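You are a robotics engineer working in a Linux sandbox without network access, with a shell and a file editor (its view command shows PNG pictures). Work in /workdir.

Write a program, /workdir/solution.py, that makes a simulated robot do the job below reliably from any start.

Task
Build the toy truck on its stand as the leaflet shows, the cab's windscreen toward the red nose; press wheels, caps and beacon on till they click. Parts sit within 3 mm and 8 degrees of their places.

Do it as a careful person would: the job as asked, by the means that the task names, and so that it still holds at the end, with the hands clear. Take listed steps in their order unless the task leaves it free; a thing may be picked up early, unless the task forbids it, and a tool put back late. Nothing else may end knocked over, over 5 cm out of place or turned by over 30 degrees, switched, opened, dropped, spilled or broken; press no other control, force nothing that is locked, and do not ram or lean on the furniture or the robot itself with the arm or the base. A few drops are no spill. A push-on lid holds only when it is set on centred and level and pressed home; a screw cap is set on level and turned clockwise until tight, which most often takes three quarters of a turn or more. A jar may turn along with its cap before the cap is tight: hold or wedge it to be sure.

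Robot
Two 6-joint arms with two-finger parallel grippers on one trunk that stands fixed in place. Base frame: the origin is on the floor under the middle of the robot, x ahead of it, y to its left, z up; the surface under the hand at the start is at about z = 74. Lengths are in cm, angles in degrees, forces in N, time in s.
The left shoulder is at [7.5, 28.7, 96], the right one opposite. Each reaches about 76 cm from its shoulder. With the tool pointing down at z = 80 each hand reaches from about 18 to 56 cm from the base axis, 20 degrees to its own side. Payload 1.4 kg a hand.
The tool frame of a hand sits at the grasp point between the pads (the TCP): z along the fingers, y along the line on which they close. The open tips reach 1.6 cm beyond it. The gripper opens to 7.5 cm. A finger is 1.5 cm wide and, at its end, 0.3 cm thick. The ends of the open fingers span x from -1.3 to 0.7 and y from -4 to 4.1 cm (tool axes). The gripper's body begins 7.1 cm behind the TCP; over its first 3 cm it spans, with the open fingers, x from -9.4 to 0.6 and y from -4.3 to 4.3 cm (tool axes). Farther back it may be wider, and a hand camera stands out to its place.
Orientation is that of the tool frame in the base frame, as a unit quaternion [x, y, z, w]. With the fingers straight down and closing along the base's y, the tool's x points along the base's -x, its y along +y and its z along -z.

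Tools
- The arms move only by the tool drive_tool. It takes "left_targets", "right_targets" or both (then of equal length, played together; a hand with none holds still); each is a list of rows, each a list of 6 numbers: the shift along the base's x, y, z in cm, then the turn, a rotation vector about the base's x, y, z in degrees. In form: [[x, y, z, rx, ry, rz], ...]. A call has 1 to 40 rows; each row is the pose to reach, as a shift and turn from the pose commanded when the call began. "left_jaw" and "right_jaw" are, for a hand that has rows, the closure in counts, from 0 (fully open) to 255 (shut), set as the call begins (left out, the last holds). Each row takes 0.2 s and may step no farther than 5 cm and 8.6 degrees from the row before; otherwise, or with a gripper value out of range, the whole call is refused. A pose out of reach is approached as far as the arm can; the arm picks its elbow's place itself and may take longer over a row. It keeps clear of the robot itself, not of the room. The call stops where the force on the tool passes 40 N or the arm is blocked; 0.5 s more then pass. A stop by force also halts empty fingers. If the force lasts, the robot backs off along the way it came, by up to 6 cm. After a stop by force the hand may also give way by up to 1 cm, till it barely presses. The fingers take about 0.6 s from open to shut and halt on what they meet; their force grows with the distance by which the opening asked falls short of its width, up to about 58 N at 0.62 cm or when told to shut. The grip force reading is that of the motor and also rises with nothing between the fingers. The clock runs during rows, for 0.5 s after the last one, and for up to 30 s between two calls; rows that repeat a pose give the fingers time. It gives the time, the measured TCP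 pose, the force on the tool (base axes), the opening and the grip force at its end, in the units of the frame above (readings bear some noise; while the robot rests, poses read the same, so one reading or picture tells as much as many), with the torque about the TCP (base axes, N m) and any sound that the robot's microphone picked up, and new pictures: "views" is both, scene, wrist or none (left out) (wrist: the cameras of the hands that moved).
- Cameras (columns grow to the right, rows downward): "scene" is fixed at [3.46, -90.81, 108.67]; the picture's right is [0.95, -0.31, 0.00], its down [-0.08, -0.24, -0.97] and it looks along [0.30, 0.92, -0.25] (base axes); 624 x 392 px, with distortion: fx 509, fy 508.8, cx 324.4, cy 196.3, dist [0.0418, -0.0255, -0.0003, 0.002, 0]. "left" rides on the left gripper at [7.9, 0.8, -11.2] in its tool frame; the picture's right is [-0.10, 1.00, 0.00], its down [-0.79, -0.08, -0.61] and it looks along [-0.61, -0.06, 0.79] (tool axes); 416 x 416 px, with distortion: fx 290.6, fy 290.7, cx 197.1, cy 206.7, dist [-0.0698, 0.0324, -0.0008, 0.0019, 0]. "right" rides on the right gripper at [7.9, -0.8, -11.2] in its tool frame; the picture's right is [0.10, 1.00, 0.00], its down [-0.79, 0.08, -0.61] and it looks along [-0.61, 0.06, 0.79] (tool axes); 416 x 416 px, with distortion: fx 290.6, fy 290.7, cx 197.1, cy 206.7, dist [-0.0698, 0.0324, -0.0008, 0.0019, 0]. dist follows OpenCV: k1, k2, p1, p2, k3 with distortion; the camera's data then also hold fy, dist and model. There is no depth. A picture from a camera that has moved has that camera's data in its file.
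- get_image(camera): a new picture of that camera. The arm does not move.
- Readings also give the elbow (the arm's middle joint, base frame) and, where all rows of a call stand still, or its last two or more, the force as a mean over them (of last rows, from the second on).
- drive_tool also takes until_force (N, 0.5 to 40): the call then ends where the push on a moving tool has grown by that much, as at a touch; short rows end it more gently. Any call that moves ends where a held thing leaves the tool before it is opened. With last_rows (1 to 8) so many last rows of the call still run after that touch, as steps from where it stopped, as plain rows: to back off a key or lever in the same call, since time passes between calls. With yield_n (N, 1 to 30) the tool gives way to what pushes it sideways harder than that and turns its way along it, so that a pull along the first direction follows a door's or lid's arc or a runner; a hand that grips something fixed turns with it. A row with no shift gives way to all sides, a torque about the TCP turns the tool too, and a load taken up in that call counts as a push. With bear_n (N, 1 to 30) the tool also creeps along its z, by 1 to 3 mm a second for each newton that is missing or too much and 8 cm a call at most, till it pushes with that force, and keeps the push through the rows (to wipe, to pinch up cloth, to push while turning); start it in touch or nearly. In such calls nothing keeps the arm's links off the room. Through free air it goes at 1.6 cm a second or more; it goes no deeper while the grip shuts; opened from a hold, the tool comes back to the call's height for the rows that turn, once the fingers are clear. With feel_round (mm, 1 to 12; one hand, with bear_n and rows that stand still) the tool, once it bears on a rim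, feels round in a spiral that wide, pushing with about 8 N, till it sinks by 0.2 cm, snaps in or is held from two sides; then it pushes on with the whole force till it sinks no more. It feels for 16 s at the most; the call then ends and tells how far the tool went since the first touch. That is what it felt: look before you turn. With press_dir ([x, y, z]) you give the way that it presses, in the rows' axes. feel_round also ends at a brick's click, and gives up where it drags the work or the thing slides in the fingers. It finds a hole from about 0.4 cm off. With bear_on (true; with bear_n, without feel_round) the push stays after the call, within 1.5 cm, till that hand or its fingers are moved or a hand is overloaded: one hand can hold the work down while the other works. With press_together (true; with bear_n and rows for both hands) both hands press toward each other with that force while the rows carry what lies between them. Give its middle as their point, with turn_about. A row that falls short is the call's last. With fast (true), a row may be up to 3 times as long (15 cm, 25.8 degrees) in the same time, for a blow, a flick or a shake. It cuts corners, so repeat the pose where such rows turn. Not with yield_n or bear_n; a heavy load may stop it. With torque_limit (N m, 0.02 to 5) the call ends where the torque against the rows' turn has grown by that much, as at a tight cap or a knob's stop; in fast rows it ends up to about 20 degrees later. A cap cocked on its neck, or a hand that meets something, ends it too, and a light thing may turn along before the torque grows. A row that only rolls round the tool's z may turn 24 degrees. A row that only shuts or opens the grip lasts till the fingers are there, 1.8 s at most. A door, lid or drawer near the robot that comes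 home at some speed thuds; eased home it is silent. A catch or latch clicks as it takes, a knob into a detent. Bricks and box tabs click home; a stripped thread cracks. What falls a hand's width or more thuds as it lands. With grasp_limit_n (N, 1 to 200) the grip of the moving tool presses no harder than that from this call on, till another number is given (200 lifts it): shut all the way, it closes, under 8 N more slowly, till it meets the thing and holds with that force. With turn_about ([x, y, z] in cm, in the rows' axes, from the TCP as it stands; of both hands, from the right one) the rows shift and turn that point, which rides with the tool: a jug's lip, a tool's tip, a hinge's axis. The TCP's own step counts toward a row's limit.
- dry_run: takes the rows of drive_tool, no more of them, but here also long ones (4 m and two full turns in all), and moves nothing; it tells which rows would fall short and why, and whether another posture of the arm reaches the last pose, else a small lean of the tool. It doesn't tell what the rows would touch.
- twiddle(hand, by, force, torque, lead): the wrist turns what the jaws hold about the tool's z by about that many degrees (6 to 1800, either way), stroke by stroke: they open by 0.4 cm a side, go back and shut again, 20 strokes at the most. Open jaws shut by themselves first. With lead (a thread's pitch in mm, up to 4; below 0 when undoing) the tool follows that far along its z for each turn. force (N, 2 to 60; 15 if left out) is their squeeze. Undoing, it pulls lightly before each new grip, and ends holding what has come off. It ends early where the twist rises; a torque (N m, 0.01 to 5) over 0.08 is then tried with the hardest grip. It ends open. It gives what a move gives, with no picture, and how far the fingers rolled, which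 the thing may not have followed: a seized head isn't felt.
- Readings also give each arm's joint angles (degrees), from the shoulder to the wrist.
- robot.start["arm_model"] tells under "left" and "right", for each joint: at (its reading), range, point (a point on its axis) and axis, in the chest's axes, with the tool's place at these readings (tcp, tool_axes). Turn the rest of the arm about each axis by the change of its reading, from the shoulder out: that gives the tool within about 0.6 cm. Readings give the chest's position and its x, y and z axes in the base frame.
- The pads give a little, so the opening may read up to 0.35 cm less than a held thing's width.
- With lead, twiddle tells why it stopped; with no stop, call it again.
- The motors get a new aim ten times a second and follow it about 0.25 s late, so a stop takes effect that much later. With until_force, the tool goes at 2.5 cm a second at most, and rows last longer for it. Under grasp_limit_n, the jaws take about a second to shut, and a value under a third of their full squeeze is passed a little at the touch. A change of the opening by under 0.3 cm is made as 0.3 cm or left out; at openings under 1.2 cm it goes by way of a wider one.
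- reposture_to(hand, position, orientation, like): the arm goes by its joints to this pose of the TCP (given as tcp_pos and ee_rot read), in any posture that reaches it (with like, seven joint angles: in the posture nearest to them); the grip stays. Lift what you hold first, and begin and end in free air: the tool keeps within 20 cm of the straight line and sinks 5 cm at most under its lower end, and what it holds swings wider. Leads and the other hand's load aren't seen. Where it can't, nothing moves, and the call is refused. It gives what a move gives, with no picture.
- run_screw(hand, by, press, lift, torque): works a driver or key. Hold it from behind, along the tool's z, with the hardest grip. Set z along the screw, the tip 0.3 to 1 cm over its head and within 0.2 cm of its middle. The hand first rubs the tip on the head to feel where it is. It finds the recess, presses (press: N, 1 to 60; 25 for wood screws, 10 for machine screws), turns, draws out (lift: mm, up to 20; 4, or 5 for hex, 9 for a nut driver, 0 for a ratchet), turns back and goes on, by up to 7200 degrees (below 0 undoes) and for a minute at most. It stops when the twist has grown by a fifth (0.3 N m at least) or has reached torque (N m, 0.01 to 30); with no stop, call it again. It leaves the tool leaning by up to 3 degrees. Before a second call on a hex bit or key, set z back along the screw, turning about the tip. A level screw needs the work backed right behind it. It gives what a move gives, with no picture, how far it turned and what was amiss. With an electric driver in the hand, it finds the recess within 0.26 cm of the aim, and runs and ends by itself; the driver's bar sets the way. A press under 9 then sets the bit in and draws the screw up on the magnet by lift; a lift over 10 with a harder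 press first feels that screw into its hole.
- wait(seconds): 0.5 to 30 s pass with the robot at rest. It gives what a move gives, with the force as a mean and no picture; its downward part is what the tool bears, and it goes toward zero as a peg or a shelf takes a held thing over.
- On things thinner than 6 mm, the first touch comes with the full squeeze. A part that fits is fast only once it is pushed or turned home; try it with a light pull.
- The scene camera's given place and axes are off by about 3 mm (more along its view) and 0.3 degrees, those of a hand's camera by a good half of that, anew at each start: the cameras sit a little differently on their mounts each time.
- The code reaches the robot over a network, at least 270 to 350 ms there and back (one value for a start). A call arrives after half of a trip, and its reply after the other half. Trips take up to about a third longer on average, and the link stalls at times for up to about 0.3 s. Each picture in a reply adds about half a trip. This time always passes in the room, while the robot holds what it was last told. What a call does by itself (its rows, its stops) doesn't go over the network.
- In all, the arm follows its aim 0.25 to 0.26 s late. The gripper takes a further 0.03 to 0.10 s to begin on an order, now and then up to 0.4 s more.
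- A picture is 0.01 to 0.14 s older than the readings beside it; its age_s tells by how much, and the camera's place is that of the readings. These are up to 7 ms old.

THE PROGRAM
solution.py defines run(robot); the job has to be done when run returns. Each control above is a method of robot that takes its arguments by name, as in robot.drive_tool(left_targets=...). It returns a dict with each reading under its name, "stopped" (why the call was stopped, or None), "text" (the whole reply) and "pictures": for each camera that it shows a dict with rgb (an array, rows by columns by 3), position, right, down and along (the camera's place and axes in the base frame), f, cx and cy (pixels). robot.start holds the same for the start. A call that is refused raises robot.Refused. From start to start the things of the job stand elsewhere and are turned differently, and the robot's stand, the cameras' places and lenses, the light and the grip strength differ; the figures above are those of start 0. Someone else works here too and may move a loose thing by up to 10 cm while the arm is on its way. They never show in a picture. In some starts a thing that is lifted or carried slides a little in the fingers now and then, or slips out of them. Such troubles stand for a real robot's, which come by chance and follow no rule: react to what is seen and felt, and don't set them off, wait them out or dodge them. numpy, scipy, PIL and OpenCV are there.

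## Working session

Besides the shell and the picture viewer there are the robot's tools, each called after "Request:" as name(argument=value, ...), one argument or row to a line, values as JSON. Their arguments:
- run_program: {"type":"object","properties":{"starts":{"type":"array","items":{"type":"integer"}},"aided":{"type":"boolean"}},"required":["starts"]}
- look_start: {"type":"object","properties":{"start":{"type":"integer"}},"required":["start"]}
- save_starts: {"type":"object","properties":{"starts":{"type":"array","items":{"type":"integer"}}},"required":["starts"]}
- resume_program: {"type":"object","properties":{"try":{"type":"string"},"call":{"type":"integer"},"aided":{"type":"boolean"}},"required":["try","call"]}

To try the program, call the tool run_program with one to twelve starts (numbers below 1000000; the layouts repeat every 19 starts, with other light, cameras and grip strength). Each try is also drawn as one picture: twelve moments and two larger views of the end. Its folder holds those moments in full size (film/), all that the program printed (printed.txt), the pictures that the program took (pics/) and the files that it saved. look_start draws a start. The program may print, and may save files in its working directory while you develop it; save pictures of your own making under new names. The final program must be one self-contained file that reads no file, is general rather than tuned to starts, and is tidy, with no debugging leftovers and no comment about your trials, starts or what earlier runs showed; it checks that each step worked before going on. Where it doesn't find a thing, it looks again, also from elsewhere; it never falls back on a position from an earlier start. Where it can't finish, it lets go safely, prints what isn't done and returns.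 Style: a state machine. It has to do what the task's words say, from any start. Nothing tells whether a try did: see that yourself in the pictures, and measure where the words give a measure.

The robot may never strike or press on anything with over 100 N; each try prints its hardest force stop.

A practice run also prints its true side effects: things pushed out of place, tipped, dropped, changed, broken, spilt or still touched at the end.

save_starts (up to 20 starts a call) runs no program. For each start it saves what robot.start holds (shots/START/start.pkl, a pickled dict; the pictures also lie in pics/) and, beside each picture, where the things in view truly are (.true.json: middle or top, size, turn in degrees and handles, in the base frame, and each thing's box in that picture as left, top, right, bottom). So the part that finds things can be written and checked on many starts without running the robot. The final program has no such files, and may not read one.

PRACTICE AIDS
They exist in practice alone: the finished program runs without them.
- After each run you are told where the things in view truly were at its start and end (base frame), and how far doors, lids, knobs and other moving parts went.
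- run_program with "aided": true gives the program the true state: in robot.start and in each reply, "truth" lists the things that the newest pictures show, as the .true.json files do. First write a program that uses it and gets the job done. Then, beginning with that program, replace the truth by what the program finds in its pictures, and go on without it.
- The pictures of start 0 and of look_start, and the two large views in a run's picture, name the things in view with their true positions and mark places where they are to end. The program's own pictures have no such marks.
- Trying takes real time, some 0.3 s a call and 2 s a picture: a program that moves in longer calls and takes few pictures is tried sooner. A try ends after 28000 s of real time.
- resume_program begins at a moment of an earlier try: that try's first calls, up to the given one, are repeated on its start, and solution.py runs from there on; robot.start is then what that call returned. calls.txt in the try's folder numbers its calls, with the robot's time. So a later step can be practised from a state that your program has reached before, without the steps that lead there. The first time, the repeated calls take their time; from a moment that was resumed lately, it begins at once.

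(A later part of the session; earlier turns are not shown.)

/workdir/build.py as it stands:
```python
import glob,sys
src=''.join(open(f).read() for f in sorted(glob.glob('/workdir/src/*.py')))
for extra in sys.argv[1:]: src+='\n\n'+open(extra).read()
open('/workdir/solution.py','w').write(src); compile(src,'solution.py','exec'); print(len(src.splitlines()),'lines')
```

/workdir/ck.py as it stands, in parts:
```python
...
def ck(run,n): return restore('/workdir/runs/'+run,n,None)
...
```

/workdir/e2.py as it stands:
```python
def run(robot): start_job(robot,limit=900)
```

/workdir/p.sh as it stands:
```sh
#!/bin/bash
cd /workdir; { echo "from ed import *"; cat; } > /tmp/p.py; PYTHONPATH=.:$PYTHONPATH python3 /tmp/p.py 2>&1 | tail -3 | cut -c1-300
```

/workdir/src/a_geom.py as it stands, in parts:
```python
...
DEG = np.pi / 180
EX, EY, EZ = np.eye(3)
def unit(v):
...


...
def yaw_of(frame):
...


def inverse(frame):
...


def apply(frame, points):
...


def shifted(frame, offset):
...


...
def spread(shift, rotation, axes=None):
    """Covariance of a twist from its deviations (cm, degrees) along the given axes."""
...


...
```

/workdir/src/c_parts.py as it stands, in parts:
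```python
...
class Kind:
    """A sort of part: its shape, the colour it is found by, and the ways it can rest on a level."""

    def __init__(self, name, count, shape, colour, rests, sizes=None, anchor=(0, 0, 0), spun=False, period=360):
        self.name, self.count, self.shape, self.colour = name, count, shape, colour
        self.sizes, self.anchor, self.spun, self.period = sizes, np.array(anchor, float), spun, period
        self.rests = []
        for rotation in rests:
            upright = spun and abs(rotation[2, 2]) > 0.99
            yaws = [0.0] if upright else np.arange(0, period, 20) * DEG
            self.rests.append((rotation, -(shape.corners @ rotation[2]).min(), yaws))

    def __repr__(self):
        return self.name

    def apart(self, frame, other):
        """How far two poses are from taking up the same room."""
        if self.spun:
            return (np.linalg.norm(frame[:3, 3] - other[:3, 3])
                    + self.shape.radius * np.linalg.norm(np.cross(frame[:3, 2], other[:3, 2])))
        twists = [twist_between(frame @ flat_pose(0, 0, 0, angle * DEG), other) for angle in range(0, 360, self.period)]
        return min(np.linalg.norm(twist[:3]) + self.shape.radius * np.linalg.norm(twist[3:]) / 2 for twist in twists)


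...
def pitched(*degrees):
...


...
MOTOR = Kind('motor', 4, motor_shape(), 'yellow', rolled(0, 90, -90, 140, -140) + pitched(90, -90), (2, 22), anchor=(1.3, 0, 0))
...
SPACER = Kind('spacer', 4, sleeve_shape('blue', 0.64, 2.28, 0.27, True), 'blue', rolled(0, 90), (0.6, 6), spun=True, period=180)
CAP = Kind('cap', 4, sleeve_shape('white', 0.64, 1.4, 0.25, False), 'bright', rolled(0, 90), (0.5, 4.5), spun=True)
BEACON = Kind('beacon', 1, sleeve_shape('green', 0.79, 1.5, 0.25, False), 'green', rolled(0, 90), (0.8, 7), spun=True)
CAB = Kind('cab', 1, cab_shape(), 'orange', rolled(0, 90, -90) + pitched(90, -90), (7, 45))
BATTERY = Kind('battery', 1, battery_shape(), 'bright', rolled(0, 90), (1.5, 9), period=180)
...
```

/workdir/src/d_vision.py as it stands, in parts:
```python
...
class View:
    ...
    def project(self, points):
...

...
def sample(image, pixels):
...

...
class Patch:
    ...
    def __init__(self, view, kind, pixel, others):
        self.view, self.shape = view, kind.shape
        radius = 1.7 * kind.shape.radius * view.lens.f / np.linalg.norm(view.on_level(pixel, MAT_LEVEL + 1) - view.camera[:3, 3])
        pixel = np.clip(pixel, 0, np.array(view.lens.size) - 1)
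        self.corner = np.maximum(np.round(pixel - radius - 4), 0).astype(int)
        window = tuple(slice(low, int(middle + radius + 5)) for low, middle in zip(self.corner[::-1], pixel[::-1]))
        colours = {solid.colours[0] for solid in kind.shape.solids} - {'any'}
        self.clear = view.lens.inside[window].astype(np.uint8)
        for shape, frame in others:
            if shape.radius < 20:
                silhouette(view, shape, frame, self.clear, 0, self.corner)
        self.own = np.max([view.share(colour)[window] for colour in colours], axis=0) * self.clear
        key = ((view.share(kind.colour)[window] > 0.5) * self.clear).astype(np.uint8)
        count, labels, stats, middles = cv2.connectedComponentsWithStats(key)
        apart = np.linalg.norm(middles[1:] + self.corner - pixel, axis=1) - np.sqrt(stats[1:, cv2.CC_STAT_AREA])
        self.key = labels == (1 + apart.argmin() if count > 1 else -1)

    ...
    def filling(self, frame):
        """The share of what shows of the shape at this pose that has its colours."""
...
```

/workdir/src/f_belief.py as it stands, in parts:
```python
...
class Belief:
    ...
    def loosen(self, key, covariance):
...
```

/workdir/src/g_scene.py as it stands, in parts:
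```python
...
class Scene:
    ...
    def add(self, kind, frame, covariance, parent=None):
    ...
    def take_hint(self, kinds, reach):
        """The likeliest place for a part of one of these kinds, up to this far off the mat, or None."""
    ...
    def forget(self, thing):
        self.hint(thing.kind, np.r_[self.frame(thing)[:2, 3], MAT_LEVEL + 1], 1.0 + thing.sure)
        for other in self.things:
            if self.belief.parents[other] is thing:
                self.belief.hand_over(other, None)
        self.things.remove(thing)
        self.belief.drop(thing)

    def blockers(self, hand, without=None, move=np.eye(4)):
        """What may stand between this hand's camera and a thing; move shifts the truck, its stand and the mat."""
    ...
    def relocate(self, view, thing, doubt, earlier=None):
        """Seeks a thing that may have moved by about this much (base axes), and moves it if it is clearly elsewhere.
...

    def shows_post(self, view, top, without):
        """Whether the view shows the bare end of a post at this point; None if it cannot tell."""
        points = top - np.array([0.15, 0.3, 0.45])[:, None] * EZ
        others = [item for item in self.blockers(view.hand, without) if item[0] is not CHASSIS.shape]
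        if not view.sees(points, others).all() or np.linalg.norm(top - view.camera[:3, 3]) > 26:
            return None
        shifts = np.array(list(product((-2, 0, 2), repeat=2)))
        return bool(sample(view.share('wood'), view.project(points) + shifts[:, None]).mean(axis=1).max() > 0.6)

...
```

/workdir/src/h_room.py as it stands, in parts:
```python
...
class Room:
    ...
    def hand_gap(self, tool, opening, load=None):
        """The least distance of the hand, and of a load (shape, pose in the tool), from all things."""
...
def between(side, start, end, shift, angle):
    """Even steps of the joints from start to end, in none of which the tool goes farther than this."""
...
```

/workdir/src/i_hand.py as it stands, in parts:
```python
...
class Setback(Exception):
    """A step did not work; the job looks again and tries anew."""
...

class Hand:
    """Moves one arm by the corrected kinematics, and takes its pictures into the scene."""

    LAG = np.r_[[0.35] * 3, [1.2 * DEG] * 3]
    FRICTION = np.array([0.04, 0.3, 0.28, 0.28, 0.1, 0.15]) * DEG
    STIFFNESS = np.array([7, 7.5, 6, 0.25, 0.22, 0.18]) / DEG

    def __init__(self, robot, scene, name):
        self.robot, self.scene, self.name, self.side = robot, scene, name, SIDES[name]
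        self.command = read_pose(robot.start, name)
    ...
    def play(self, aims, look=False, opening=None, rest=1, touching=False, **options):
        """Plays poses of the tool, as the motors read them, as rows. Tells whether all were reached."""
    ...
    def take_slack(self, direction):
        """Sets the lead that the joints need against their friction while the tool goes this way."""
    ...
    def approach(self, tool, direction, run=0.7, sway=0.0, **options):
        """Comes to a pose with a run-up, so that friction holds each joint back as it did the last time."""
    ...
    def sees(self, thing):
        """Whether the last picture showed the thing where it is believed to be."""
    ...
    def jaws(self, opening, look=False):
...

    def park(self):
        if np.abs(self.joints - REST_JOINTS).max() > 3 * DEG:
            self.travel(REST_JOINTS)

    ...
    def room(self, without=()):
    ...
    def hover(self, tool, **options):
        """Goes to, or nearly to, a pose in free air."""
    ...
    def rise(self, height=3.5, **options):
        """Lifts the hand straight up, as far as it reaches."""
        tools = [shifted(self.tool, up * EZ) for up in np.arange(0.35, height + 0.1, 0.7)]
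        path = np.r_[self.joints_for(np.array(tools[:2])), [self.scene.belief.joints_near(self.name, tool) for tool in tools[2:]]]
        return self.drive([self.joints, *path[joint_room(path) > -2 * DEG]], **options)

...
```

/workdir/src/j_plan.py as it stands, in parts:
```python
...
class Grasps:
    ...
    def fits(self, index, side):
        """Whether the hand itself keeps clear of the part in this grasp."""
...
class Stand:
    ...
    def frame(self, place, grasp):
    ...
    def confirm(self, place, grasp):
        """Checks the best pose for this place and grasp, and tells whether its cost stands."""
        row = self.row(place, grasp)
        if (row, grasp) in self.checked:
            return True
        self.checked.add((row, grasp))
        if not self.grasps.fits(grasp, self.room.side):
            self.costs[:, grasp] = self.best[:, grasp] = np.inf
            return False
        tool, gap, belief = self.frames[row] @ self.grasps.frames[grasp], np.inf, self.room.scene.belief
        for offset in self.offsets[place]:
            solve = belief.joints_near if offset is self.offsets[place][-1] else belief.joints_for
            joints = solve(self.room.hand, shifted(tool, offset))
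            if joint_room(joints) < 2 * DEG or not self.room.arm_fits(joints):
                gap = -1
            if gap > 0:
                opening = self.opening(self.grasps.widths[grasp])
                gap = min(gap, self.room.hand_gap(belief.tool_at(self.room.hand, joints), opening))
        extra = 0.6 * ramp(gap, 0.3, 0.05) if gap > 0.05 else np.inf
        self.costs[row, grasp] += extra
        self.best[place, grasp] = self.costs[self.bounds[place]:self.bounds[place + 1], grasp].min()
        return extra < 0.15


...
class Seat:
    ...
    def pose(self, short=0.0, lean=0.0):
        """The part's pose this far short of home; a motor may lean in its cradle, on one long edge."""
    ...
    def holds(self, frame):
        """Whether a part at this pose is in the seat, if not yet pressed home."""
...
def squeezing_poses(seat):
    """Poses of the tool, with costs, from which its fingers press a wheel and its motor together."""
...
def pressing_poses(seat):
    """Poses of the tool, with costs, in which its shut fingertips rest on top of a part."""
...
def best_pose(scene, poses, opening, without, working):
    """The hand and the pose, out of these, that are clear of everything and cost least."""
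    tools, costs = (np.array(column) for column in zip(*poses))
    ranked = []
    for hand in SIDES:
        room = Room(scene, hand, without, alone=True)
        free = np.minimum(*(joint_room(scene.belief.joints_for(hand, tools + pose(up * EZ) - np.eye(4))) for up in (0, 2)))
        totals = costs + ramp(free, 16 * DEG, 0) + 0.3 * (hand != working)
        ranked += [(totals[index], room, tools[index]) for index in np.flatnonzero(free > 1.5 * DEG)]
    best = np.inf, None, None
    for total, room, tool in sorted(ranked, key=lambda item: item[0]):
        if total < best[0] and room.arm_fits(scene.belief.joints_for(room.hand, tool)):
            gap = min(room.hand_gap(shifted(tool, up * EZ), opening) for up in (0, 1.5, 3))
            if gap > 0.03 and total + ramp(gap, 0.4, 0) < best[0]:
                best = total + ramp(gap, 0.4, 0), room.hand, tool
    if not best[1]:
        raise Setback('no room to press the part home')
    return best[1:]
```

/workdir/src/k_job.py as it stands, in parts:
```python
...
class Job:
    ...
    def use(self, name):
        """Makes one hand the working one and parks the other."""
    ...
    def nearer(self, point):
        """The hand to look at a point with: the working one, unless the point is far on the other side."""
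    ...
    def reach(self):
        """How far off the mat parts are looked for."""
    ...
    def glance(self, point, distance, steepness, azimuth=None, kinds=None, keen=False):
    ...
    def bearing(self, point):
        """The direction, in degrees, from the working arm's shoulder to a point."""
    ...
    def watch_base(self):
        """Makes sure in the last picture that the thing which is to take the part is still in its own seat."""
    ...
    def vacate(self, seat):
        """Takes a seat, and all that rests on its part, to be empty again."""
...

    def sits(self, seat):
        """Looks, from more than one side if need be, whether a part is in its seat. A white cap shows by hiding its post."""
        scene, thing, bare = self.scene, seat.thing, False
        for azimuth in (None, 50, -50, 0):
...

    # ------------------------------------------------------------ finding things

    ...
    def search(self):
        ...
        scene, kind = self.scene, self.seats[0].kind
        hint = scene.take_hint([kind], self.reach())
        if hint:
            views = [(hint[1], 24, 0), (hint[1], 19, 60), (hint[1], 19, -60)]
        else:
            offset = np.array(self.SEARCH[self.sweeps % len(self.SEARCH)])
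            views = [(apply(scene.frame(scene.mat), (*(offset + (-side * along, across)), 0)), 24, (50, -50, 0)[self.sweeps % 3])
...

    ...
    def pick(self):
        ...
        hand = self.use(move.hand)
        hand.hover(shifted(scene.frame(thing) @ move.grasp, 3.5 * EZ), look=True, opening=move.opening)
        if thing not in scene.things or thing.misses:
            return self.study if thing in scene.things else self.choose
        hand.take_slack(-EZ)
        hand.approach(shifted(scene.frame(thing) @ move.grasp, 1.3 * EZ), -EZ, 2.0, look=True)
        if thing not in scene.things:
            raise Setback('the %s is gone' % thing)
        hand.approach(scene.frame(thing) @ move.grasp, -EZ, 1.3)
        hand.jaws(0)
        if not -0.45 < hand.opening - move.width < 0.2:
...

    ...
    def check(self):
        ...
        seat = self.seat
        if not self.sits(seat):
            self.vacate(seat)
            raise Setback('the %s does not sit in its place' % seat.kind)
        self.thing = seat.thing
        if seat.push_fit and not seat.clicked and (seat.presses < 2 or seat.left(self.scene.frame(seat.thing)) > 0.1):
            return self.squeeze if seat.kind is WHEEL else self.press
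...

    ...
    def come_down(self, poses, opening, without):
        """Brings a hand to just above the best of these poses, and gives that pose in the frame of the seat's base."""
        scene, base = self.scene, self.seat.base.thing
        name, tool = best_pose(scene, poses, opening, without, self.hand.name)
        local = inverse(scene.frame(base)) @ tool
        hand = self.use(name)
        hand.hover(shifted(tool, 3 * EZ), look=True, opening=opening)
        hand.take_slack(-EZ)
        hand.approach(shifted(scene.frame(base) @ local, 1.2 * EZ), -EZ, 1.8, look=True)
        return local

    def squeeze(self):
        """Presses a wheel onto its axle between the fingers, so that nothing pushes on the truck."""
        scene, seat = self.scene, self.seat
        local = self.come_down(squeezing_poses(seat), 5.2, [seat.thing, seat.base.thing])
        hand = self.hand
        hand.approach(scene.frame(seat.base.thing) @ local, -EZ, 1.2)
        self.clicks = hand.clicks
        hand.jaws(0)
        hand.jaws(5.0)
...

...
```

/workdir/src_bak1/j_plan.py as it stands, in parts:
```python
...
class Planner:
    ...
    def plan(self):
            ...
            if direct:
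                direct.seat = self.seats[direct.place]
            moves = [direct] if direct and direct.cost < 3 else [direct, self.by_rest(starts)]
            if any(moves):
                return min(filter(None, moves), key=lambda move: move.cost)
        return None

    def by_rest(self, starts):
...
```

```bash
cd /workdir; cp -r src src_019; cat src/a_geom.py | sed -n 1,110p | grep -E '^def |^[A-Z]' ; cat dry.py; cat t52.py; cat t53.py; cat ck.py
```

```text
Lengths are in cm, angles in radians unless a name says degrees, and poses are 4 x 4 matrices.
DEG = np.pi / 180
EX, EY, EZ = np.eye(3)
def unit(v):
def turn(axis, angle=1.0):
def rotvec(matrix):
def pose(position=(0, 0, 0), rotation=None):
def flat_pose(x, y, z, yaw):
def yaw_of(frame):
def inverse(frame):
def apply(frame, points):
def shifted(frame, offset):
def twisted(frame, twist):
def twist_between(start, end):
def about(point, rotation):
def swing(source, target):
def axes_from(y_axis, z_axis):
def angle_between(a, b):
def spread(shift, rotation, axes=None):
def ramp(value, zero, one):
# kinematic dry run of the whole job: no vision, no physics
from t16 import *
import types, traceback
class Refused(Exception): pass
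class Bot:
    Refused=Refused
    def __init__(s,start):
        s.start=start; s.cmd={h:read_pose(start,h) for h in SIDES}; s.w={h:7.5 for h in SIDES}; s.n=0; s.job=None; s.rows=0
    def reading(s,heard=None):
        r=dict(stopped=None,text='',pictures={},heard=heard)
        for h in SIDES: r[h+'_tcp_pos']=s.cmd[h][:3,3]; r[h+'_ee_rot']=Rotation.from_matrix(s.cmd[h][:3,:3]).as_quat(); r[h+'_grip_width']=s.w[h]
        return r
    def drive_tool(s,**k):
        s.n+=1; heard=None
        for h in SIDES:
            if h+'_targets' in k:
                rows=np.array(k[h+'_targets']); s.rows+=len(rows); assert len(rows)<=40 and np.isfinite(rows).all()
                fr=[s.cmd[h]]+[twisted(s.cmd[h],r*[1,1,1,DEG,DEG,DEG]) for r in rows]
                for a,b in zip(fr,fr[1:]):
                    t=twist_between(a,b); assert np.linalg.norm(t[:3])<=5 and np.linalg.norm(t[3:])<=8.6*DEG,('row',t)
                s.cmd[h]=fr[-1]
                if h+'_jaw' in k:
                    s.w[h]=min(7.5,7.6*(1-k[h+'_jaw']/255))
                    if k[h+'_jaw']==255 and s.state=='pick': s.w[h]=s.job.move.width-.1
                    if k[h+'_jaw']==255 and s.state=='squeeze': s.w[h]=3.8; heard='snap'
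        if s.state=='press' and len(rows)==18: heard='snap'
        return s.reading(heard)
V=types.SimpleNamespace(fits={},anchored=True)
Hand.look=lambda s:V
Scene.check_ends=lambda s,v,t:setattr(t,'ends_known',True)
Scene.observe=lambda *a:V
Scene.check_fingers=Scene.find_leaflet=Scene.discover=lambda *a:None
Scene.review=Hand.sees=lambda *a:True
Scene.shows_post=lambda *a:False
_route=Room.route
def route(self,start,end,opening,load=None,margin=1.0):
    r=_route(self,start,end,opening,load,margin)
    if r is None and os.environ.get('WHY'):
        b=self.scene.belief
        for nm,q in (('start',start),('end',end)):
            T=b.tool_at(self.hand,q); print('  ',nm,(q/DEG).round(),T[:3,3].round(1),'z',T[:3,2].round(2),'fits',self.arm_fits(q,.5),'gap %.2f %.2f'%(self.hand_gap(T,opening),self.hand_gap(T,opening,load)),'low %.1f'%self.lowest(T,opening,load))
            for up in (1,2,4,7):
                q2=b.joints_near(self.hand,shifted(T,up*EZ)); T2=b.tool_at(self.hand,q2); print('      up',up,'room %.0f'%(joint_room(q2)/DEG),self.arm_fits(q2,.5),'gap %.2f'%self.hand_gap(T2,opening,load),end='')
            print()
        qa,qb=[b.joints_near(self.hand,shifted(b.tool_at(self.hand,q),5*EZ)) for q in (start,end)]
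        for a,c in ((start,qa),(qa,qb),(qb,end)):
            print('   leg',' '.join('%s%.1f/%.0f'%('' if self.arm_fits(q,.5) else 'X',self.hand_gap(b.tool_at(self.hand,q),opening,load),self.lowest(b.tool_at(self.hand,q),opening,load)) for q in between(self.side,a,c,1.5,5*DEG)))
        if os.environ['WHY']=='1': sys.exit()
    return r
Room.route=route
def dry(s,seed=0,show=False,move=None):
    sc=mkscene(s); bot=Bot(pickle.load(open(f'shots/{s}/start.pkl','rb'))); job=Job(bot); bot.job=job
    for h in job.hands.values(): h.scene=sc; h.view=V
    sc.cover[:]=0; job.scene=sc; sc.read(bot.start); rng=np.random.default_rng(seed*100+s)
    for h in SIDES: sc.belief.values[h]=np.r_[Belief.ARM_SPREAD*rng.normal(size=18)*np.r_[[.4]*3,[.7]*15],np.zeros(6)]*(seed>0)
    for t in sc.things: t.sure=True; t.fitted=t.kind not in LOOSE_KINDS
    job.steps=leaflet_steps(sc); out=[]; state=job.choose; t0=time.time(); moves=0; bad=0
    while state and bot.n<1200:
        bot.state=name=state.__name__; t1=time.time()
        try:
            state=state()
            if name=='plan':
                m=job.move; moves+=1; job.thing.rests=getattr(job.thing,'rests',0)+(not m.seat)
                if job.thing.rests>3: job.failures+=3; raise Setback('LOOP')
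                out.append('%s[%s w%.1f %s>%s c%.1f %s]'%(job.thing,m.hand[0],m.width,desc(m,m.source)[5:],desc(m,m.target)[5:],m.cost,m.target[:2,3].round() if m.seat else 'rest'))
            if name=='put_down':
                t=job.thing; kind=t.kind; F=sc.frame(t); r=min((turn(EZ,y)@r[0] for r in kind.rests for y in np.arange(0,360,2)*DEG),key=lambda R:np.linalg.norm(R-F[:3,:3])) if kind is MOTOR else F[:3,:3]
                F[:3,:3]=r; F[2,3]+=(76.1 if kind is DECK else MAT_LEVEL if sc.off_mat(F[:3,3])<0 else TABLE_LEVEL)-apply(F,kind.shape.corners)[:,2].min(); sc.belief.put(t,F,spread(.01,.01))
            if time.time()-t1>12: out.append('!slow %s %.0f'%(name,time.time()-t1))
        except Setback as e:
            out.append('!%s %s %s: %s'%(name,job.thing,sc.frame(job.thing)[:3,3].round(),e)); bad+=1; job.failures+=1; state=job.recover
            if job.failures>=3:
                seat=job.seat if job.seat and not job.seat.done and job.seat.kind is job.thing.kind else job.seats[0]; t=seat.thing or job.thing
                out.append('!!GIVE UP'); seat.thing=t; seat.done=t.fitted=True; sc.belief.put(t,seat.frame,spread(.01,.01),seat.base.thing); job.failures=0
                for h in job.hands.values(): h.load=None
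                state=job.choose
        except Exception: out.append('!'+traceback.format_exc()[-500:]); break
    print('== start',s,'seed',seed,sc.frame(sc.chassis)[:2,3],'cpu %.0f'%(time.time()-t0),'moves',moves,'calls',bot.n,'rows',bot.rows,'bad',bad)
    txt=' '.join(o for o in out if show or o[0]=='!')
    if txt: print(txt[:1500])
    sys.stdout.flush()
if __name__=='__main__':
    for s in sys.argv[3:]: dry(int(s),int(sys.argv[2]),sys.argv[1]=='all')
from ck import *
def why(run,n,which=None):
    job,st=ck(run,n); sc=job.scene; t=job.thing if which is None else sc.of_kind(job.thing.kind)[which]; F=sc.frame(t)
    t0=time.time(); p=Planner(sc,t,job.seats,0); print('==',run,n,t,F[:3,3],F[:3,2],F[:3,0],'off',sc.off_mat(F[:3,3]).round(2))
    here=[(lookalikes(t.kind,F),p.LIFT)]
    for gape in (1.2,.6):
        for s in p.stands(here,gape):
            idx=np.argwhere(np.isfinite(s.costs)); ok=[]; reasons={}
            for r,g in idx[np.argsort(s.costs[tuple(idx.T)])][:150]:
                tool=s.frames[r]@s.grasps.frames[g]; b=sc.belief; bad=None
                if not s.grasps.fits(g,s.room.side): bad='fits'
                for o in p.LIFT:
                    q=(b.joints_near if o is p.LIFT[-1] else b.joints_for)(s.room.hand,shifted(tool,o))
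                    if bad: break
                    if joint_room(q)<2*DEG: bad='room%.1f'%o[2]
                    elif not s.room.arm_fits(q): bad='arm'
                    elif s.room.hand_gap(b.tool_at(s.room.hand,q),s.opening(s.grasps.widths[g]))<.05: bad='gap%.1f'%o[2]
                reasons[bad]=reasons.get(bad,0)+1
                if not bad: ok.append((tool[:3,2].round(1).tolist(),round(float(s.costs[r,g]),1)))
            if len(idx): print('  ',gape,s.room.hand,len(idx),reasons,ok[:3])
    m=p.plan(); print('   plan',m and (m.hand,m.width,round(float(m.cost),1),(m.source@m.grasp)[:3,2],(m.target@m.grasp)[:3,2],bool(m.seat)),'%.0fs'%(time.time()-t0))
if __name__=='__main__':
    for a in sys.argv[1:]:
        a=a.split(':'); why(a[0].replace('_','_start'),int(a[1]),int(a[2]) if len(a)>2 else None)
from ck import *
def why(run,n,which=None):
    job,st=ck(run,n); sc=job.scene; t=job.thing if which is None else sc.of_kind(job.thing.kind)[which]; F=sc.frame(t)
    p=Planner(sc,t,job.seats,0); print('==',run,n,t,F[:3,3],F[:3,2],F[:3,0],'off',sc.off_mat(F[:3,3]).round(2))
    G=grasps_of(t.kind); frames=np.array(lookalikes(t.kind,F))
    rows,cols=np.nonzero(frames[:,2,:3]@G.frames[:,:3,2].T<-.45); tools=frames[rows]@G.frames[cols]
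    for room in p.rooms:
        free=joint_room(sc.belief.joints_for(room.hand,tools)); k=free>2*DEG
        if not k.any(): continue
        gaps=np.array([Stand.clearance(p.relief,tools[i:i+1],hand_points(room.side,round(G.widths[cols[i]]+.6,1))[1])[0] for i in np.flatnonzero(k)])
        idx=np.flatnonzero(k)[np.argsort(-gaps)[:60]]
        ex=[room.hand_gap(tools[i],round(G.widths[cols[i]]+.6,1)) for i in idx]
        print(' ',room.hand,k.sum(),'of',len(k))
        for j in np.argsort(ex)[::-1][:4]:
            i=idx[j]; print('     relief %.2f exact %.2f free %.0f w %.1f'%(np.sort(gaps)[::-1][j],ex[j],free[i]/DEG,G.widths[cols[i]]),'z',tools[i][:3,2],'y',tools[i][:3,1],'x',tools[i][:3,0],'tip',apply(tools[i],FINGERTIPS)-F[:3,3],room.arm_fits(sc.belief.joints_for(room.hand,tools[i])))
for a in sys.argv[1:]:
    a=a.split(':'); why(a[0].replace('_','_start'),int(a[1]),int(a[2]) if len(a)>2 else None)
from replay import *
import re
exec(open('/workdir/rec.py').read())
def note(*a): print(*a)
ROBOT[0]=type('R',(),{'n':0})()
def ck(run,n): return restore('/workdir/runs/'+run,n,None)
_LOGS={}
def getview(run,n,hand=None):
    d='runs/'+run
    if d not in _LOGS: _LOGS[d]=records(d+'/log.pkl'),records(d+'/seen.pkl'),int(open(d+'/first.txt').read()) if os.path.exists(d+'/first.txt') else 0
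    log,seen,first=_LOGS[d]
    while not log[n-first][2]['pictures']: n+=1
    pics=log[n-first][2]['pictures']; h=hand or list(pics)[0]; p=dict(pics[h]); p['rgb']=cv2.imdecode(p['rgb'],1)
    s=[s for s in seen if s[0]==n and s[1]==h][-1]; L=Lens(p); L.casts=list(s[3]); v=View(L,p,s[2]); v.hand=h; v.n=n
    v.tool=s[4]; v.opening=s[5]; v.things=[(KINDS[k],f) for k,f,_ in s[6]]; v.reading=log[n-first][2]
    return v
def held(v,kind): return min((t for t in v.things if t[0] is kind),key=lambda t:np.linalg.norm(t[1][:3,3]-v.tool[:3,3]))
def blk(v,t): return [(k.shape,f) for k,f in v.things if f is not t[1]]+[(finger_shape(round(v.opening,1)),v.tool)]
```

```bash
cd /workdir; ./p.sh <<'E'
sub('i_hand','''class Hand:
''','''def upward(tool):
    """The way up in the plane of the fingers, along which they pass clear of what lies between them."""
    return unit(EZ - tool[2, 1] * tool[:3, 1])


class Hand:
''')
sub('i_hand','''    def park(self):''','''    def shut(self, force=200):
        """Shuts the fingers, with no more than this force (N) till they are next shut."""
        self.play([self.command], opening=0, rest=2, touching=True, grasp_limit_n=force)

    def park(self):''')
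sub('i_hand','''        """Lifts the hand straight up, as far as it reaches."""
        tools = [shifted(self.tool, up * EZ) for up in np.arange(0.35, height + 0.1, 0.7)]''','''        """Lifts the hand, as far as it reaches: straight up with a load, else along the fingers."""
        way = EZ if self.load else upward(self.tool)
        tools = [shifted(self.tool, up * way) for up in np.arange(0.35, height + 0.1, 0.7)]''')
sub('c_parts','''spun=False, period=360):
        self.name, self.count, self.shape, self.colour = name, count, shape, colour
''','''spun=False, period=360, grip=200):
        self.name, self.count, self.shape, self.colour, self.grip = name, count, shape, colour, grip
        self.colours = {solid.colours[0] for solid in shape.solids} - {'any'}
''')
sub('c_parts','''"""A sort of part: its shape, the colour it is found by, and the ways it can rest on a level."""''','''"""A sort of part: its shape, the colour it is found by, the ways it can rest on a level and the grip (N) it bears."""''')
sub('c_parts',"pitched(90, -90), (7, 45))","pitched(90, -90), (7, 45), grip=7)")
sub('d_vision','''        colours = {solid.colours[0] for solid in kind.shape.solids} - {'any'}
''','')
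sub('d_vision',"for colour in colours], axis=0) * self.clear","for colour in kind.colours], axis=0) * self.clear")
sub('g_scene','''    def shows_post(self''','''    def filling(self, view, thing, frame):
        """How much of a part at this pose shows its colours; None if too little of it would be in sight."""
        points = apply(frame, thing.shape.cloud[::3])
        shown = view.sees(points, self.blockers(view.hand, thing))
        if shown.mean() < 0.25 or np.linalg.norm(frame[:3, 3] - view.camera[:3, 3]) > 26:
            return None
        pixels = view.project(points[shown])[None]
        return np.max([sample(view.share(colour), pixels)[0] for colour in thing.kind.colours], axis=0).mean()

    def shows_post(self''')
between('k_job','    def sits(self, seat):','    # ------------------------------------------------------------ finding things','''    def verdict(self, seat):
        """Whether the last picture shows a part in its seat; None if it cannot tell. A white cap shows by hiding its post."""
        scene, view, thing = self.scene, self.hand.view, seat.thing
        if seat.kind is CAP:
            bare = scene.shows_post(view, apply(seat.pose(), (0, 0, 0.1)), thing)
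            return None if bare is None else not bare
        if thing in view.fits and not seat.kind.spun:
            scene.relocate(view, thing, spread(0.3, 10))
        fit, share = view.fits.get(thing), scene.filling(view, thing, seat.pose())
        if share is not None and share < 0.1:
            return False
        if fit and fit.support > 6 and fit.quality + fit.match > 0.85:
            return seat.holds(scene.frame(thing))
        if seat.kind.spun:
            return True if share is not None and share > (0.25 if seat.kind is SPACER else 0.6) else None
        return False if fit and fit.expected > 20 and fit.quality + fit.match < 0.6 else None

    def sits(self, seat):
        """Looks, from more than one side if need be, whether a part is in its seat; None if no picture tells."""
        against = 0
        for azimuth in (None, 50, -50, 0):
            if azimuth is not None or seat.thing is not self.thing:
                point = self.scene.frame(seat.thing)[:3, 3]
                self.nearer(point)
                self.scene.belief.loosen(seat.thing, spread(0.05, 1.5))
                if not self.glance(point, 17, 60, self.bearing(point) + (azimuth or 0), []):
                    continue
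            verdict = self.verdict(seat)
            if verdict:
                return True
            against += verdict is not None
            if against > 1:
                break
        return False if against else None

    def dropped_in(self, seat):
        """Whether a round part that has gone missing has ended in this seat after all."""
        seat.thing = self.scene.add(seat.kind, seat.frame, spread(0.1, 3), seat.base.thing)
        seat.thing.fitted, seat.clicked, seat.presses = True, False, 0
        found = False
        try:
            found = self.sits(seat)
        finally:
            if not found:
                self.scene.remove(seat.thing)
                seat.thing = None
        return found

''')
sub('g_scene','''MAT_LEVEL + 1], 1.0 + thing.sure)
        for other''','''MAT_LEVEL + 1], 1.0 + thing.sure)
        self.remove(thing)

    def remove(self, thing):
        for other''')
sub('k_job','''        hint = scene.take_hint([kind], self.reach())
        if hint:
            views''','''        hint = scene.take_hint([kind], self.reach())
        if not hint and kind.spun and not self.sweeps and any(self.dropped_in(seat) for seat in self.seats):
            return self.choose
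        if hint:
            views''')
sub('k_job','''        if not self.sits(seat):
            self.vacate(seat)
            raise Setback('the %s does not sit in its place' % seat.kind)
        self.thing = seat.thing
''','''        if self.sits(seat) is False:
            if seat.clicked and seat.base.base:
                self.check_base(seat.base)
            self.vacate(seat)
            raise Setback('the %s does not sit in its place' % seat.kind)
        self.thing = seat.thing
        self.watch_base()
''')
sub('k_job','''            if seat.clicked and seat.base.base:
                self.check_base(seat.base)
''','''            if seat.clicked and seat.base.base and self.sits(seat.base) is False:
                seat = seat.base
''')
sub('k_job','''        hand.hover(shifted(scene.frame(thing) @ move.grasp, 3.5 * EZ), look=True, opening=move.opening)''','''        up = upward(move.source @ move.grasp)
        hand.hover(shifted(scene.frame(thing) @ move.grasp, 3.5 * up), look=True, opening=move.opening)''')
sub('k_job','''        hand.take_slack(-EZ)
        hand.approach(shifted(scene.frame(thing) @ move.grasp, 1.3 * EZ), -EZ, 2.0, look=True)''','''        hand.take_slack(-up)
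        hand.approach(shifted(scene.frame(thing) @ move.grasp, 1.3 * up), -up, 2.0, look=True)''')
sub('k_job','''        hand.approach(scene.frame(thing) @ move.grasp, -EZ, 1.3)
        hand.jaws(0)''','''        hand.approach(scene.frame(thing) @ move.grasp, -up, 1.3)
        hand.shut(thing.kind.grip)''')
sub('k_job','''        local = inverse(scene.frame(base)) @ tool
        hand = self.use(name)
        hand.hover(shifted(tool, 3 * EZ), look=True, opening=opening)
        hand.take_slack(-EZ)
        hand.approach(shifted(scene.frame(base) @ local, 1.2 * EZ), -EZ, 1.8, look=True)
        return local''','''        local, up = inverse(scene.frame(base)) @ tool, upward(tool) if opening else EZ
        hand = self.use(name)
        hand.hover(shifted(tool, 3 * up), look=True, opening=opening)
        self.watch_base()
        hand.take_slack(-up)
        hand.approach(shifted(scene.frame(base) @ local, 1.2 * up), -up, 1.8, look=True)
        return scene.frame(base) @ local''')
sub('k_job','''        scene, seat = self.scene, self.seat
        local = self.come_down(squeezing_poses(seat), 5.2, [seat.thing, seat.base.thing])
        hand = self.hand
        hand.approach(scene.frame(seat.base.thing) @ local, -EZ, 1.2)
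        self.clicks = hand.clicks
        hand.jaws(0)''','''        seat = self.seat
        tool = self.come_down(squeezing_poses(seat), 5.2, [seat.thing, seat.base.thing])
        hand = self.hand
        hand.approach(tool, -upward(tool), 1.2)
        self.clicks = hand.clicks
        hand.shut()''')
sub('k_job','''        scene, seat = self.scene, self.seat
        local = self.come_down(pressing_poses(seat), 0, [seat.thing])
        hand, tool = self.hand, scene.frame(seat.base.thing) @ local
''','''        tool = self.come_down(pressing_poses(self.seat), 0, [self.seat.thing])
        hand = self.hand
''')
sub('k_job','''and gives that pose in the frame of the seat's base."""''','''and gives that pose as the last picture has it."""''')
sub('j_plan','''            gap = min(room.hand_gap(shifted(tool, up * EZ), opening) for up in (0, 1.5, 3))''','''            gap = min(room.hand_gap(shifted(tool, up * way), opening) for up in (0, 1.5, 3) for way in (EZ, upward(tool)))''')
sub('j_plan','''        for offset in self.offsets[place]:
            solve = belief.joints_near if offset is self.offsets[place][-1] else belief.joints_for
''','''        slanted = [up * upward(tool) for up in (1.5, 3.5) if abs(tool[2, 1]) > 0.1]
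        for offset in self.offsets[place] + slanted:
            solve = belief.joints_near if offset[2] > 2.4 else belief.joints_for
''')
E
grep -n "way_in" -A3 src/j_plan.py | tail -5; sed -i 's/^Scene.shows_post=lambda \*a:False/Scene.shows_post=lambda *a:False\nJob.verdict=lambda *a:True/' dry.py; sed -i "s/^after(Hand,'jaws'.*/after(Hand,'shut',lambda s,r,*a:note('  I jaws #%d'%ROBOT[0].n,s.opening,s.reading[s.name+'_finger_force'],extra(s.reading)))\nafter(Job,'verdict',lambda s,r,seat:note('  I verdict #%d'%ROBOT[0].n,seat.kind,r,s.scene.filling(s.hand.view,seat.thing,seat.pose())))/" rec.py; python3 build.py rec.py e2.py; cat t16.py | head -40
```

```text
--
294:    def way_in(self):
295-        mouth = -(self.stroke - self.short + 1.0) * self.inward
296-        return [np.zeros(3), mouth, mouth + self.lift * EZ]
297-
2984 lines
from replay import *
import time
K={k.name:k for k in LOOSE_KINDS}
def mkscene(s):
    st=pickle.load(open(f'shots/{s}/start.pkl','rb')); sc=Scene(st); T=truth(s); Z=spread(.01,.01)
    for h in SIDES: sc.belief.read_joints(h,REST_JOINTS)
    d=[c for k,c,t in T if k=='deck'][0]
    sc.mat=sc.add(MAT,flat_pose(d[0]+14,d[1],MAT_LEVEL,-90*DEG),Z); sc.stand=sc.add(STAND,ON_STAND,Z,sc.mat); sc.chassis=sc.add(CHASSIS,ON_STAND,Z,sc.mat)
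    sc.leaflet=sc.add(LEAFLET,sc.frame(sc.chassis)@pose((0,13.5,-3.1)),Z); sc.deck_rests=pose((0,-14,-.6))
    for k,c,t in T:
        R=turn(EZ,t['yaw']*DEG)@turn(EX,t['tilt']*DEG); kind=K[k]
        if k=='cab': R=turn(EZ,t['yaw']*DEG)
        F=pose(c-R@kind.shape.middle,R); lev=MAT_LEVEL if sc.off_mat(c)<0 else TABLE_LEVEL
        low=apply(F,kind.shape.corners)[:,2].min()
        if k!='deck' and (t['tilt'] in (0,90,180) or low<lev): F[2,3]+=lev-low
        if k=='deck': F[2,3]=76.5
        sc.add(kind,F,Z)
    rng=np.random.default_rng(s)
    for kind in (CAP,BEACON,SPACER):
        while len(sc.of_kind(kind))<kind.count:
            p=np.array([rng.uniform(24,58),rng.uniform(-42,-10),0]); p[2]=(MAT_LEVEL if sc.off_mat(p)<0 else TABLE_LEVEL)+kind.shape.half[2]
            if abs(sc.off_mat(p))>1 and Room(sc,'right').gap(CAB.shape,pose(p+1.5*EZ),False)>0: sc.add(kind,pose(p),Z)
    return sc
def desc(m,F):
    T=F@m.grasp; z=T[:3,2]; return 'tilt %+3.0f'%(np.sign(-T[2,0])*angle_between(z,-EZ)/DEG)
def do(sc,kind,seats,out):
    for t in sorted(sc.of_kind(kind),key=lambda t:abs(sc.frame(t)[2,2])):
        txt=''
        for step in range(3):
            free=[x for x in seats if not x.thing]
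            if not free: return
            t0=time.time(); m=Planner(sc,t,free).plan(); dt=time.time()-t0
            if not m: txt+=' NONE(%.1fs)'%dt; free[0].thing=t; sc.belief.put(t,free[0].frame,spread(.01,.01),free[0].base); break
            txt+=' [%s w%.1f %s>%s c%.1f %.1fs]'%(m.hand[0],m.width,desc(m,m.source)[5:],desc(m,m.target)[5:],m.cost,dt)
            if m.seat: m.seat.thing=t; sc.belief.put(t,m.seat.frame,spread(.01,.01),m.seat.base); txt+=str(m.seat.pose(sc)[:2,3].round()); break
            F=m.target.copy(); r=min((turn(EZ,y)@r[0] for r in kind.rests for y in r[2]),key=lambda R:np.linalg.norm(R-F[:3,:3])) if kind is MOTOR else F[:3,:3]
            F[:3,:3]=r; F[2,3]+=MAT_LEVEL-apply(F,kind.shape.corners)[:,2].min(); sc.belief.put(t,F,spread(.01,.01))
        else: txt+=' LOOP'; free[0].thing=t; sc.belief.put(t,free[0].frame,spread(.01,.01),free[0].base)
        out.append('%s%s'%(kind.name,txt))
if __name__=='__main__':
```

```bash
cd /workdir; export OMP_NUM_THREADS=1 OPENBLAS_NUM_THREADS=1; ./p.sh <<'E'
sub('k_job','''        if base.base and fit and''','''        if base.kind in (MOTOR, CAB) and fit and''')
E
grep -n "no way to take" runs/019_start{4,10,13}/notes.txt | head -20; python3 t53.py 019_4:398 2>&1 | cut -c1-220
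```

```text
runs/019_start4/notes.txt:589:  SETBACK @398 plan: no way to take the cap
runs/019_start4/notes.txt:604:  SETBACK @407 plan: no way to take the cap
runs/019_start4/notes.txt:619:  SETBACK @416 plan: no way to take the cap
runs/019_start4/notes.txt:634:  SETBACK @425 plan: no way to take the cap
runs/019_start4/notes.txt:649:  SETBACK @434 plan: no way to take the cap
runs/019_start4/notes.txt:664:  SETBACK @443 plan: no way to take the cap
runs/019_start10/notes.txt:674:  SETBACK @461 plan: no way to take the cap
runs/019_start10/notes.txt:684:  SETBACK @467 plan: no way to take the cap
runs/019_start10/notes.txt:690:  SETBACK @469 plan: no way to take the cap
runs/019_start10/notes.txt:696:  SETBACK @471 plan: no way to take the cap
runs/019_start10/notes.txt:702:  SETBACK @473 plan: no way to take the cap
runs/019_start10/notes.txt:708:  SETBACK @475 plan: no way to take the cap
runs/019_start10/notes.txt:714:  SETBACK @477 plan: no way to take the cap
runs/019_start10/notes.txt:720:  SETBACK @479 plan: no way to take the cap
runs/019_start10/notes.txt:726:  SETBACK @481 plan: no way to take the cap
runs/019_start10/notes.txt:732:  SETBACK @483 plan: no way to take the cap
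runs/019_start10/notes.txt:738:  SETBACK @485 plan: no way to take the cap
runs/019_start13/notes.txt:120:  SETBACK @90 plan: no way to take the motor
== 019_start4 398 cap [ 22.07 -31.35  74.64] [ 1.   -0.01  0.  ] [-0.01 -1.    0.  ] off 1.37
  left 317 of 1582
     relief -3.70 exact -0.69 free 4 w 1.3 z [-0.51 -0.61 -0.61] y [-0.01 -0.71  0.71] x [ 0.86 -0.37 -0.35] tip [-0.13 -0.23 -0.23] True
     relief -6.16 exact -0.89 free 4 w 1.3 z [-0.51 -0.61 -0.61] y [-0.01 -0.71  0.71] x [ 0.86 -0.37 -0.35] tip [-0.25 -0.43 -0.43] True
     relief -6.39 exact -1.12 free 4 w 1.3 z [-0.51 -0.61 -0.61] y [-0.01 -0.71  0.71] x [ 0.86 -0.37 -0.35] tip [-0.38 -0.66 -0.67] True
     relief -3.30 exact -1.18 free 7 w 1.3 z [-0.27 -0.68 -0.68] y [ 0.01  0.71 -0.71] x [-0.96  0.2   0.18] tip [-0.14 -0.23 -0.23] True
  right 767 of 1582
     relief -0.02 exact 0.05 free 31 w 1.3 z [-0.09  0.   -1.  ] y [ 0.01  1.   -0.  ] x [-1.    0.01  0.09] tip [-0.08  0.   -0.34] False
     relief -0.05 exact -0.05 free 31 w 1.3 z [-0.09  0.   -1.  ] y [ 0.01  1.   -0.  ] x [-1.    0.01  0.09] tip [-0.15  0.   -0.64] False
     relief -0.13 exact -0.06 free 36 w 1.3 z [-0.17  0.   -0.98] y [ 0.01  1.   -0.  ] x [-0.98  0.01  0.17] tip [-0.11  0.   -0.34] True
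     relief -0.40 exact -0.07 free 32 w 1.3 z [-0.09 -0.26 -0.96] y [ 0.01  0.97 -0.26] x [-1.    0.04  0.08] tip [-0.08 -0.09 -0.33] False
```

```bash
cd /workdir; export OMP_NUM_THREADS=1 OPENBLAS_NUM_THREADS=1; ./p.sh <<'E'
sub('j_plan','''    SPACER: [(EY, 1.3, MIDDLE, (0, 0, 1.15), [0.45 * EZ, -0.45 * EZ], 0)],
    CAP: [(EY, 1.3, MIDDLE, (0, 0, 0.7), [MIDDLE], 0)],
    BEACON: [(EY, 1.6, MIDDLE, (0, 0, 0.75), [MIDDLE], 0)],
''','''    SPACER: sleeve_pinches(1.3, 2.3, [0.45 * EZ, -0.45 * EZ]),
    CAP: sleeve_pinches(1.3, 1.4, [MIDDLE]),
    BEACON: sleeve_pinches(1.6, 1.5, [MIDDLE]),
''')
sub('j_plan','''MIDDLE = np.zeros(3)
''','''def sleeve_pinches(width, length, aims):
    """A sleeve is best taken by its side at these spots; where room is short, near an end or by both ends."""
    line, ends = (0, 0, length / 2), [sense * (length / 2 - short) * EZ for sense in (1, -1) for short in (0.35, 0.05)]
    return [(EY, width, MIDDLE, line, aims, 0), (EY, width, MIDDLE, line, ends, 0.8),
            (EZ, length, MIDDLE, (0.35 * width, 0.35 * width, 0), [MIDDLE], 0.8)]


MIDDLE = np.zeros(3)
''')
sub('j_plan','product((1,) if kind.spun else (1, -1)','product((1,) if kind.spun and not axis[2] else (1, -1)')
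sub('g_scene','if thing.kind.spun else axis','if thing.kind.spun and abs(axis[2]) < 0.5 else axis')
E
python3 build.py rec.py e2.py; grep -n "^study @\|^pick @" runs/019_start4/notes.txt | tail -4;  (python3 t52.py 019_4:398 019_4:398:2 019_4:398:3 | cut -c1-250) & (python3 t52.py 019_10:461 019_10:467 | cut -c1-250 > /tmp/o2) ; wait; cat /tmp/o2; ls runs/019_start10/ck | sort -n | tail -12 | tr '\n' ' '
```

```text
2991 lines
637:study @426 cap right
646:study @433 cap right
652:study @435 cap right
661:study @442 cap right
== 019_start4 398 cap [ 22.07 -31.35  74.64] [ 1.   -0.01  0.  ] [-0.01 -1.    0.  ] off 1.37
   1.2 right 6 {'arm': 4, None: 1, 'gap0.0': 1} [([-0.3, 0.0, -1.0], 1.8)]
   0.6 right 6 {'arm': 4, None: 1, 'gap0.0': 1} [([-0.3, 0.0, -1.0], 1.8)]
   plan ('right', np.float64(1.3), 8.7, array([-0.26,  0.  , -0.97]), array([ 0.09,  0.24, -0.97]), False) 2s
== 019_start4 398 cap [ 22.65 -19.    74.68] [ 0.94 -0.19  0.26] [ 0.21  0.98 -0.04] off 0.84
   plan None 1s
== 019_start10 461 cap [ 54.81 -14.51  74.62] [ 0.99 -0.14  0.  ] [-0.14 -0.99  0.05] off 1.52
   0.6 right 96 {'gap0.0': 96} []
   plan None 5s
== 019_start10 467 cap [ 54.79 -14.53  74.63] [-0.99  0.14  0.  ] [-0.14 -0.99  0.05] off 1.52
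   plan None 3s
475.pkl 476.pkl 477.pkl 478.pkl 479.pkl 480.pkl 481.pkl 482.pkl 483.pkl 484.pkl 485.pkl 486.pkl Traceback (most recent call last):
  File "/workdir/t52.py", line 24, in <module>
    a=a.split(':'); why(a[0].replace('_','_start'),int(a[1]),int(a[2]) if len(a)>2 else None)
                    ~~~^^^^^^^^^^^^^^^^^^^^^^^^^^^^^^^^^^^^^^^^^^^^^^^^^^^^^^^^^^^^^^^^^^^^^^
  File "/workdir/t52.py", line 3, in why
    job,st=ck(run,n); sc=job.scene; t=job.thing if which is None else sc.of_kind(job.thing.kind)[which]; F=sc.frame(t)
                                                                      ~~~~~~~~~~~~~~~~~~~~~~~~~~^^^^^^^
IndexError: list index out of range
```

```bash
cd /workdir; export OMP_NUM_THREADS=1 OPENBLAS_NUM_THREADS=1; python3 t53.py 019_4:398:2 019_10:461 2>&1 | cut -c1-200; python3 - <<'E'
from ck import *
job,st=ck('019_start10',461); sc=job.scene
print(sc.frame(sc.leaflet)[:3,3], sc.frame(sc.mat)[:3,3], yaw_of(sc.frame(sc.mat))/DEG)
print([(t,sc.frame(t)[:3,3].round(1)) for t in sc.things if not t.fitted])
E
python3 show.py 019_start10 3 1 - 459 +460 461; cp v/a.png v/b.png; python3 show.py 019_start4 3 1 - 397 +398 407
```

```text
== 019_start4 398 cap [ 22.65 -19.    74.68] [ 0.94 -0.19  0.26] [ 0.21  0.98 -0.04] off 0.84
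  left 3300 of 12839
     relief -1.00 exact -0.06 free 2 w 1.3 z [-0.22 -0.19 -0.96] y [ 0.26  0.93 -0.25] x [-0.94  0.31  0.16] tip [-0.13 -0.05 -0.33] True
     relief -1.16 exact -0.08 free 32 w 1.3 z [-0.21 -0.44 -0.88] y [ 0.3   0.82 -0.48] x [-0.93  0.37  0.04] tip [ 0.49 -0.26 -0.13] True
     relief -0.81 exact -0.15 free 4 w 1.3 z [-0.22 -0.19 -0.96] y [ 0.26  0.93 -0.25] x [-0.94  0.31  0.16] tip [-0.46  0.02 -0.42] True
     relief -1.00 exact -0.15 free 11 w 1.3 z [-0.14 -0.22 -0.97] y [ 0.26  0.93 -0.25] x [-0.96  0.29  0.07] tip [ 0.23 -0.13 -0.24] True
  right 6996 of 12839
     relief -0.54 exact -0.01 free 45 w 1.3 z [-0.3   0.28 -0.91] y [0.13 0.96 0.25] x [-0.95  0.04  0.32] tip [-0.37  0.1  -0.18] True
     relief -0.49 exact -0.01 free 48 w 1.3 z [-0.33  0.07 -0.94] y [ 0.2   0.98 -0.  ] x [-0.92  0.19  0.34] tip [-0.78  0.16 -0.48] True
     relief -0.60 exact -0.01 free 37 w 1.3 z [-0.08  0.02 -1.  ] y [ 0.2   0.98 -0.  ] x [-0.98  0.2   0.08] tip [-0.15  0.03 -0.64] True
     relief -0.61 exact -0.04 free 43 w 1.3 z [-0.41  0.08 -0.91] y [ 0.2   0.98 -0.  ] x [-0.89  0.18  0.42] tip [-0.8   0.17 -0.47] True
== 019_start10 461 cap [ 54.81 -14.51  74.62] [ 0.99 -0.14  0.  ] [-0.14 -0.99  0.05] off 1.52
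  left 437 of 12400
     relief -3.02 exact -0.37 free 2 w 1.3 z [ 0.61 -0.28 -0.74] y [ 0.13  0.96 -0.26] x [-0.78 -0.06 -0.62] tip [ 0.82 -0.19 -0.29] True
     relief -3.02 exact -0.37 free 4 w 1.3 z [ 0.61 -0.28 -0.74] y [ 0.13  0.96 -0.26] x [-0.78 -0.06 -0.62] tip [ 0.52 -0.15 -0.29] True
     relief -3.02 exact -0.37 free 5 w 1.3 z [ 0.61 -0.28 -0.74] y [ 0.13  0.96 -0.26] x [-0.78 -0.06 -0.62] tip [ 0.17 -0.1  -0.29] True
     relief -2.65 exact -0.37 free 7 w 1.3 z [ 0.61 -0.28 -0.74] y [ 0.13  0.96 -0.26] x [-0.78 -0.06 -0.62] tip [-0.17 -0.05 -0.29] True
  right 4256 of 12400
     relief 0.27 exact 0.02 free 8 w 1.4 z [ 0. -0. -1.] y [-0.99  0.14 -0.  ] x [-0.14 -0.99  0.  ] tip [-0.01 -0.05 -0.35] True
     relief 0.27 exact 0.02 free 8 w 1.4 z [ 0. -0. -1.] y [-0.99  0.14 -0.  ] x [-0.14 -0.99  0.  ] tip [-0.01 -0.05 -0.35] True
     relief 0.27 exact 0.02 free 8 w 1.4 z [ 0. -0. -1.] y [-0.99  0.14 -0.  ] x [-0.14 -0.99 -0.  ] tip [-0.01 -0.05 -0.35] True
     relief 0.27 exact 0.02 free 8 w 1.4 z [ 0. -0. -1.] y [-0.99  0.14 -0.  ] x [-0.14 -0.99  0.  ] tip [-0.01 -0.05 -0.35] True
[56.68 -1.33 74.48] [42.83 -8.15 75.1 ] -89.94254849679183
[(battery, array([ 47.4, -37.1,  76. ])), (beacon, array([ 24.1, -37.5,  75.8])), (cab, array([ 49.4, -30.7,  76.9])), (cap, array([ 54.8, -14.5,  74.6]))]
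```

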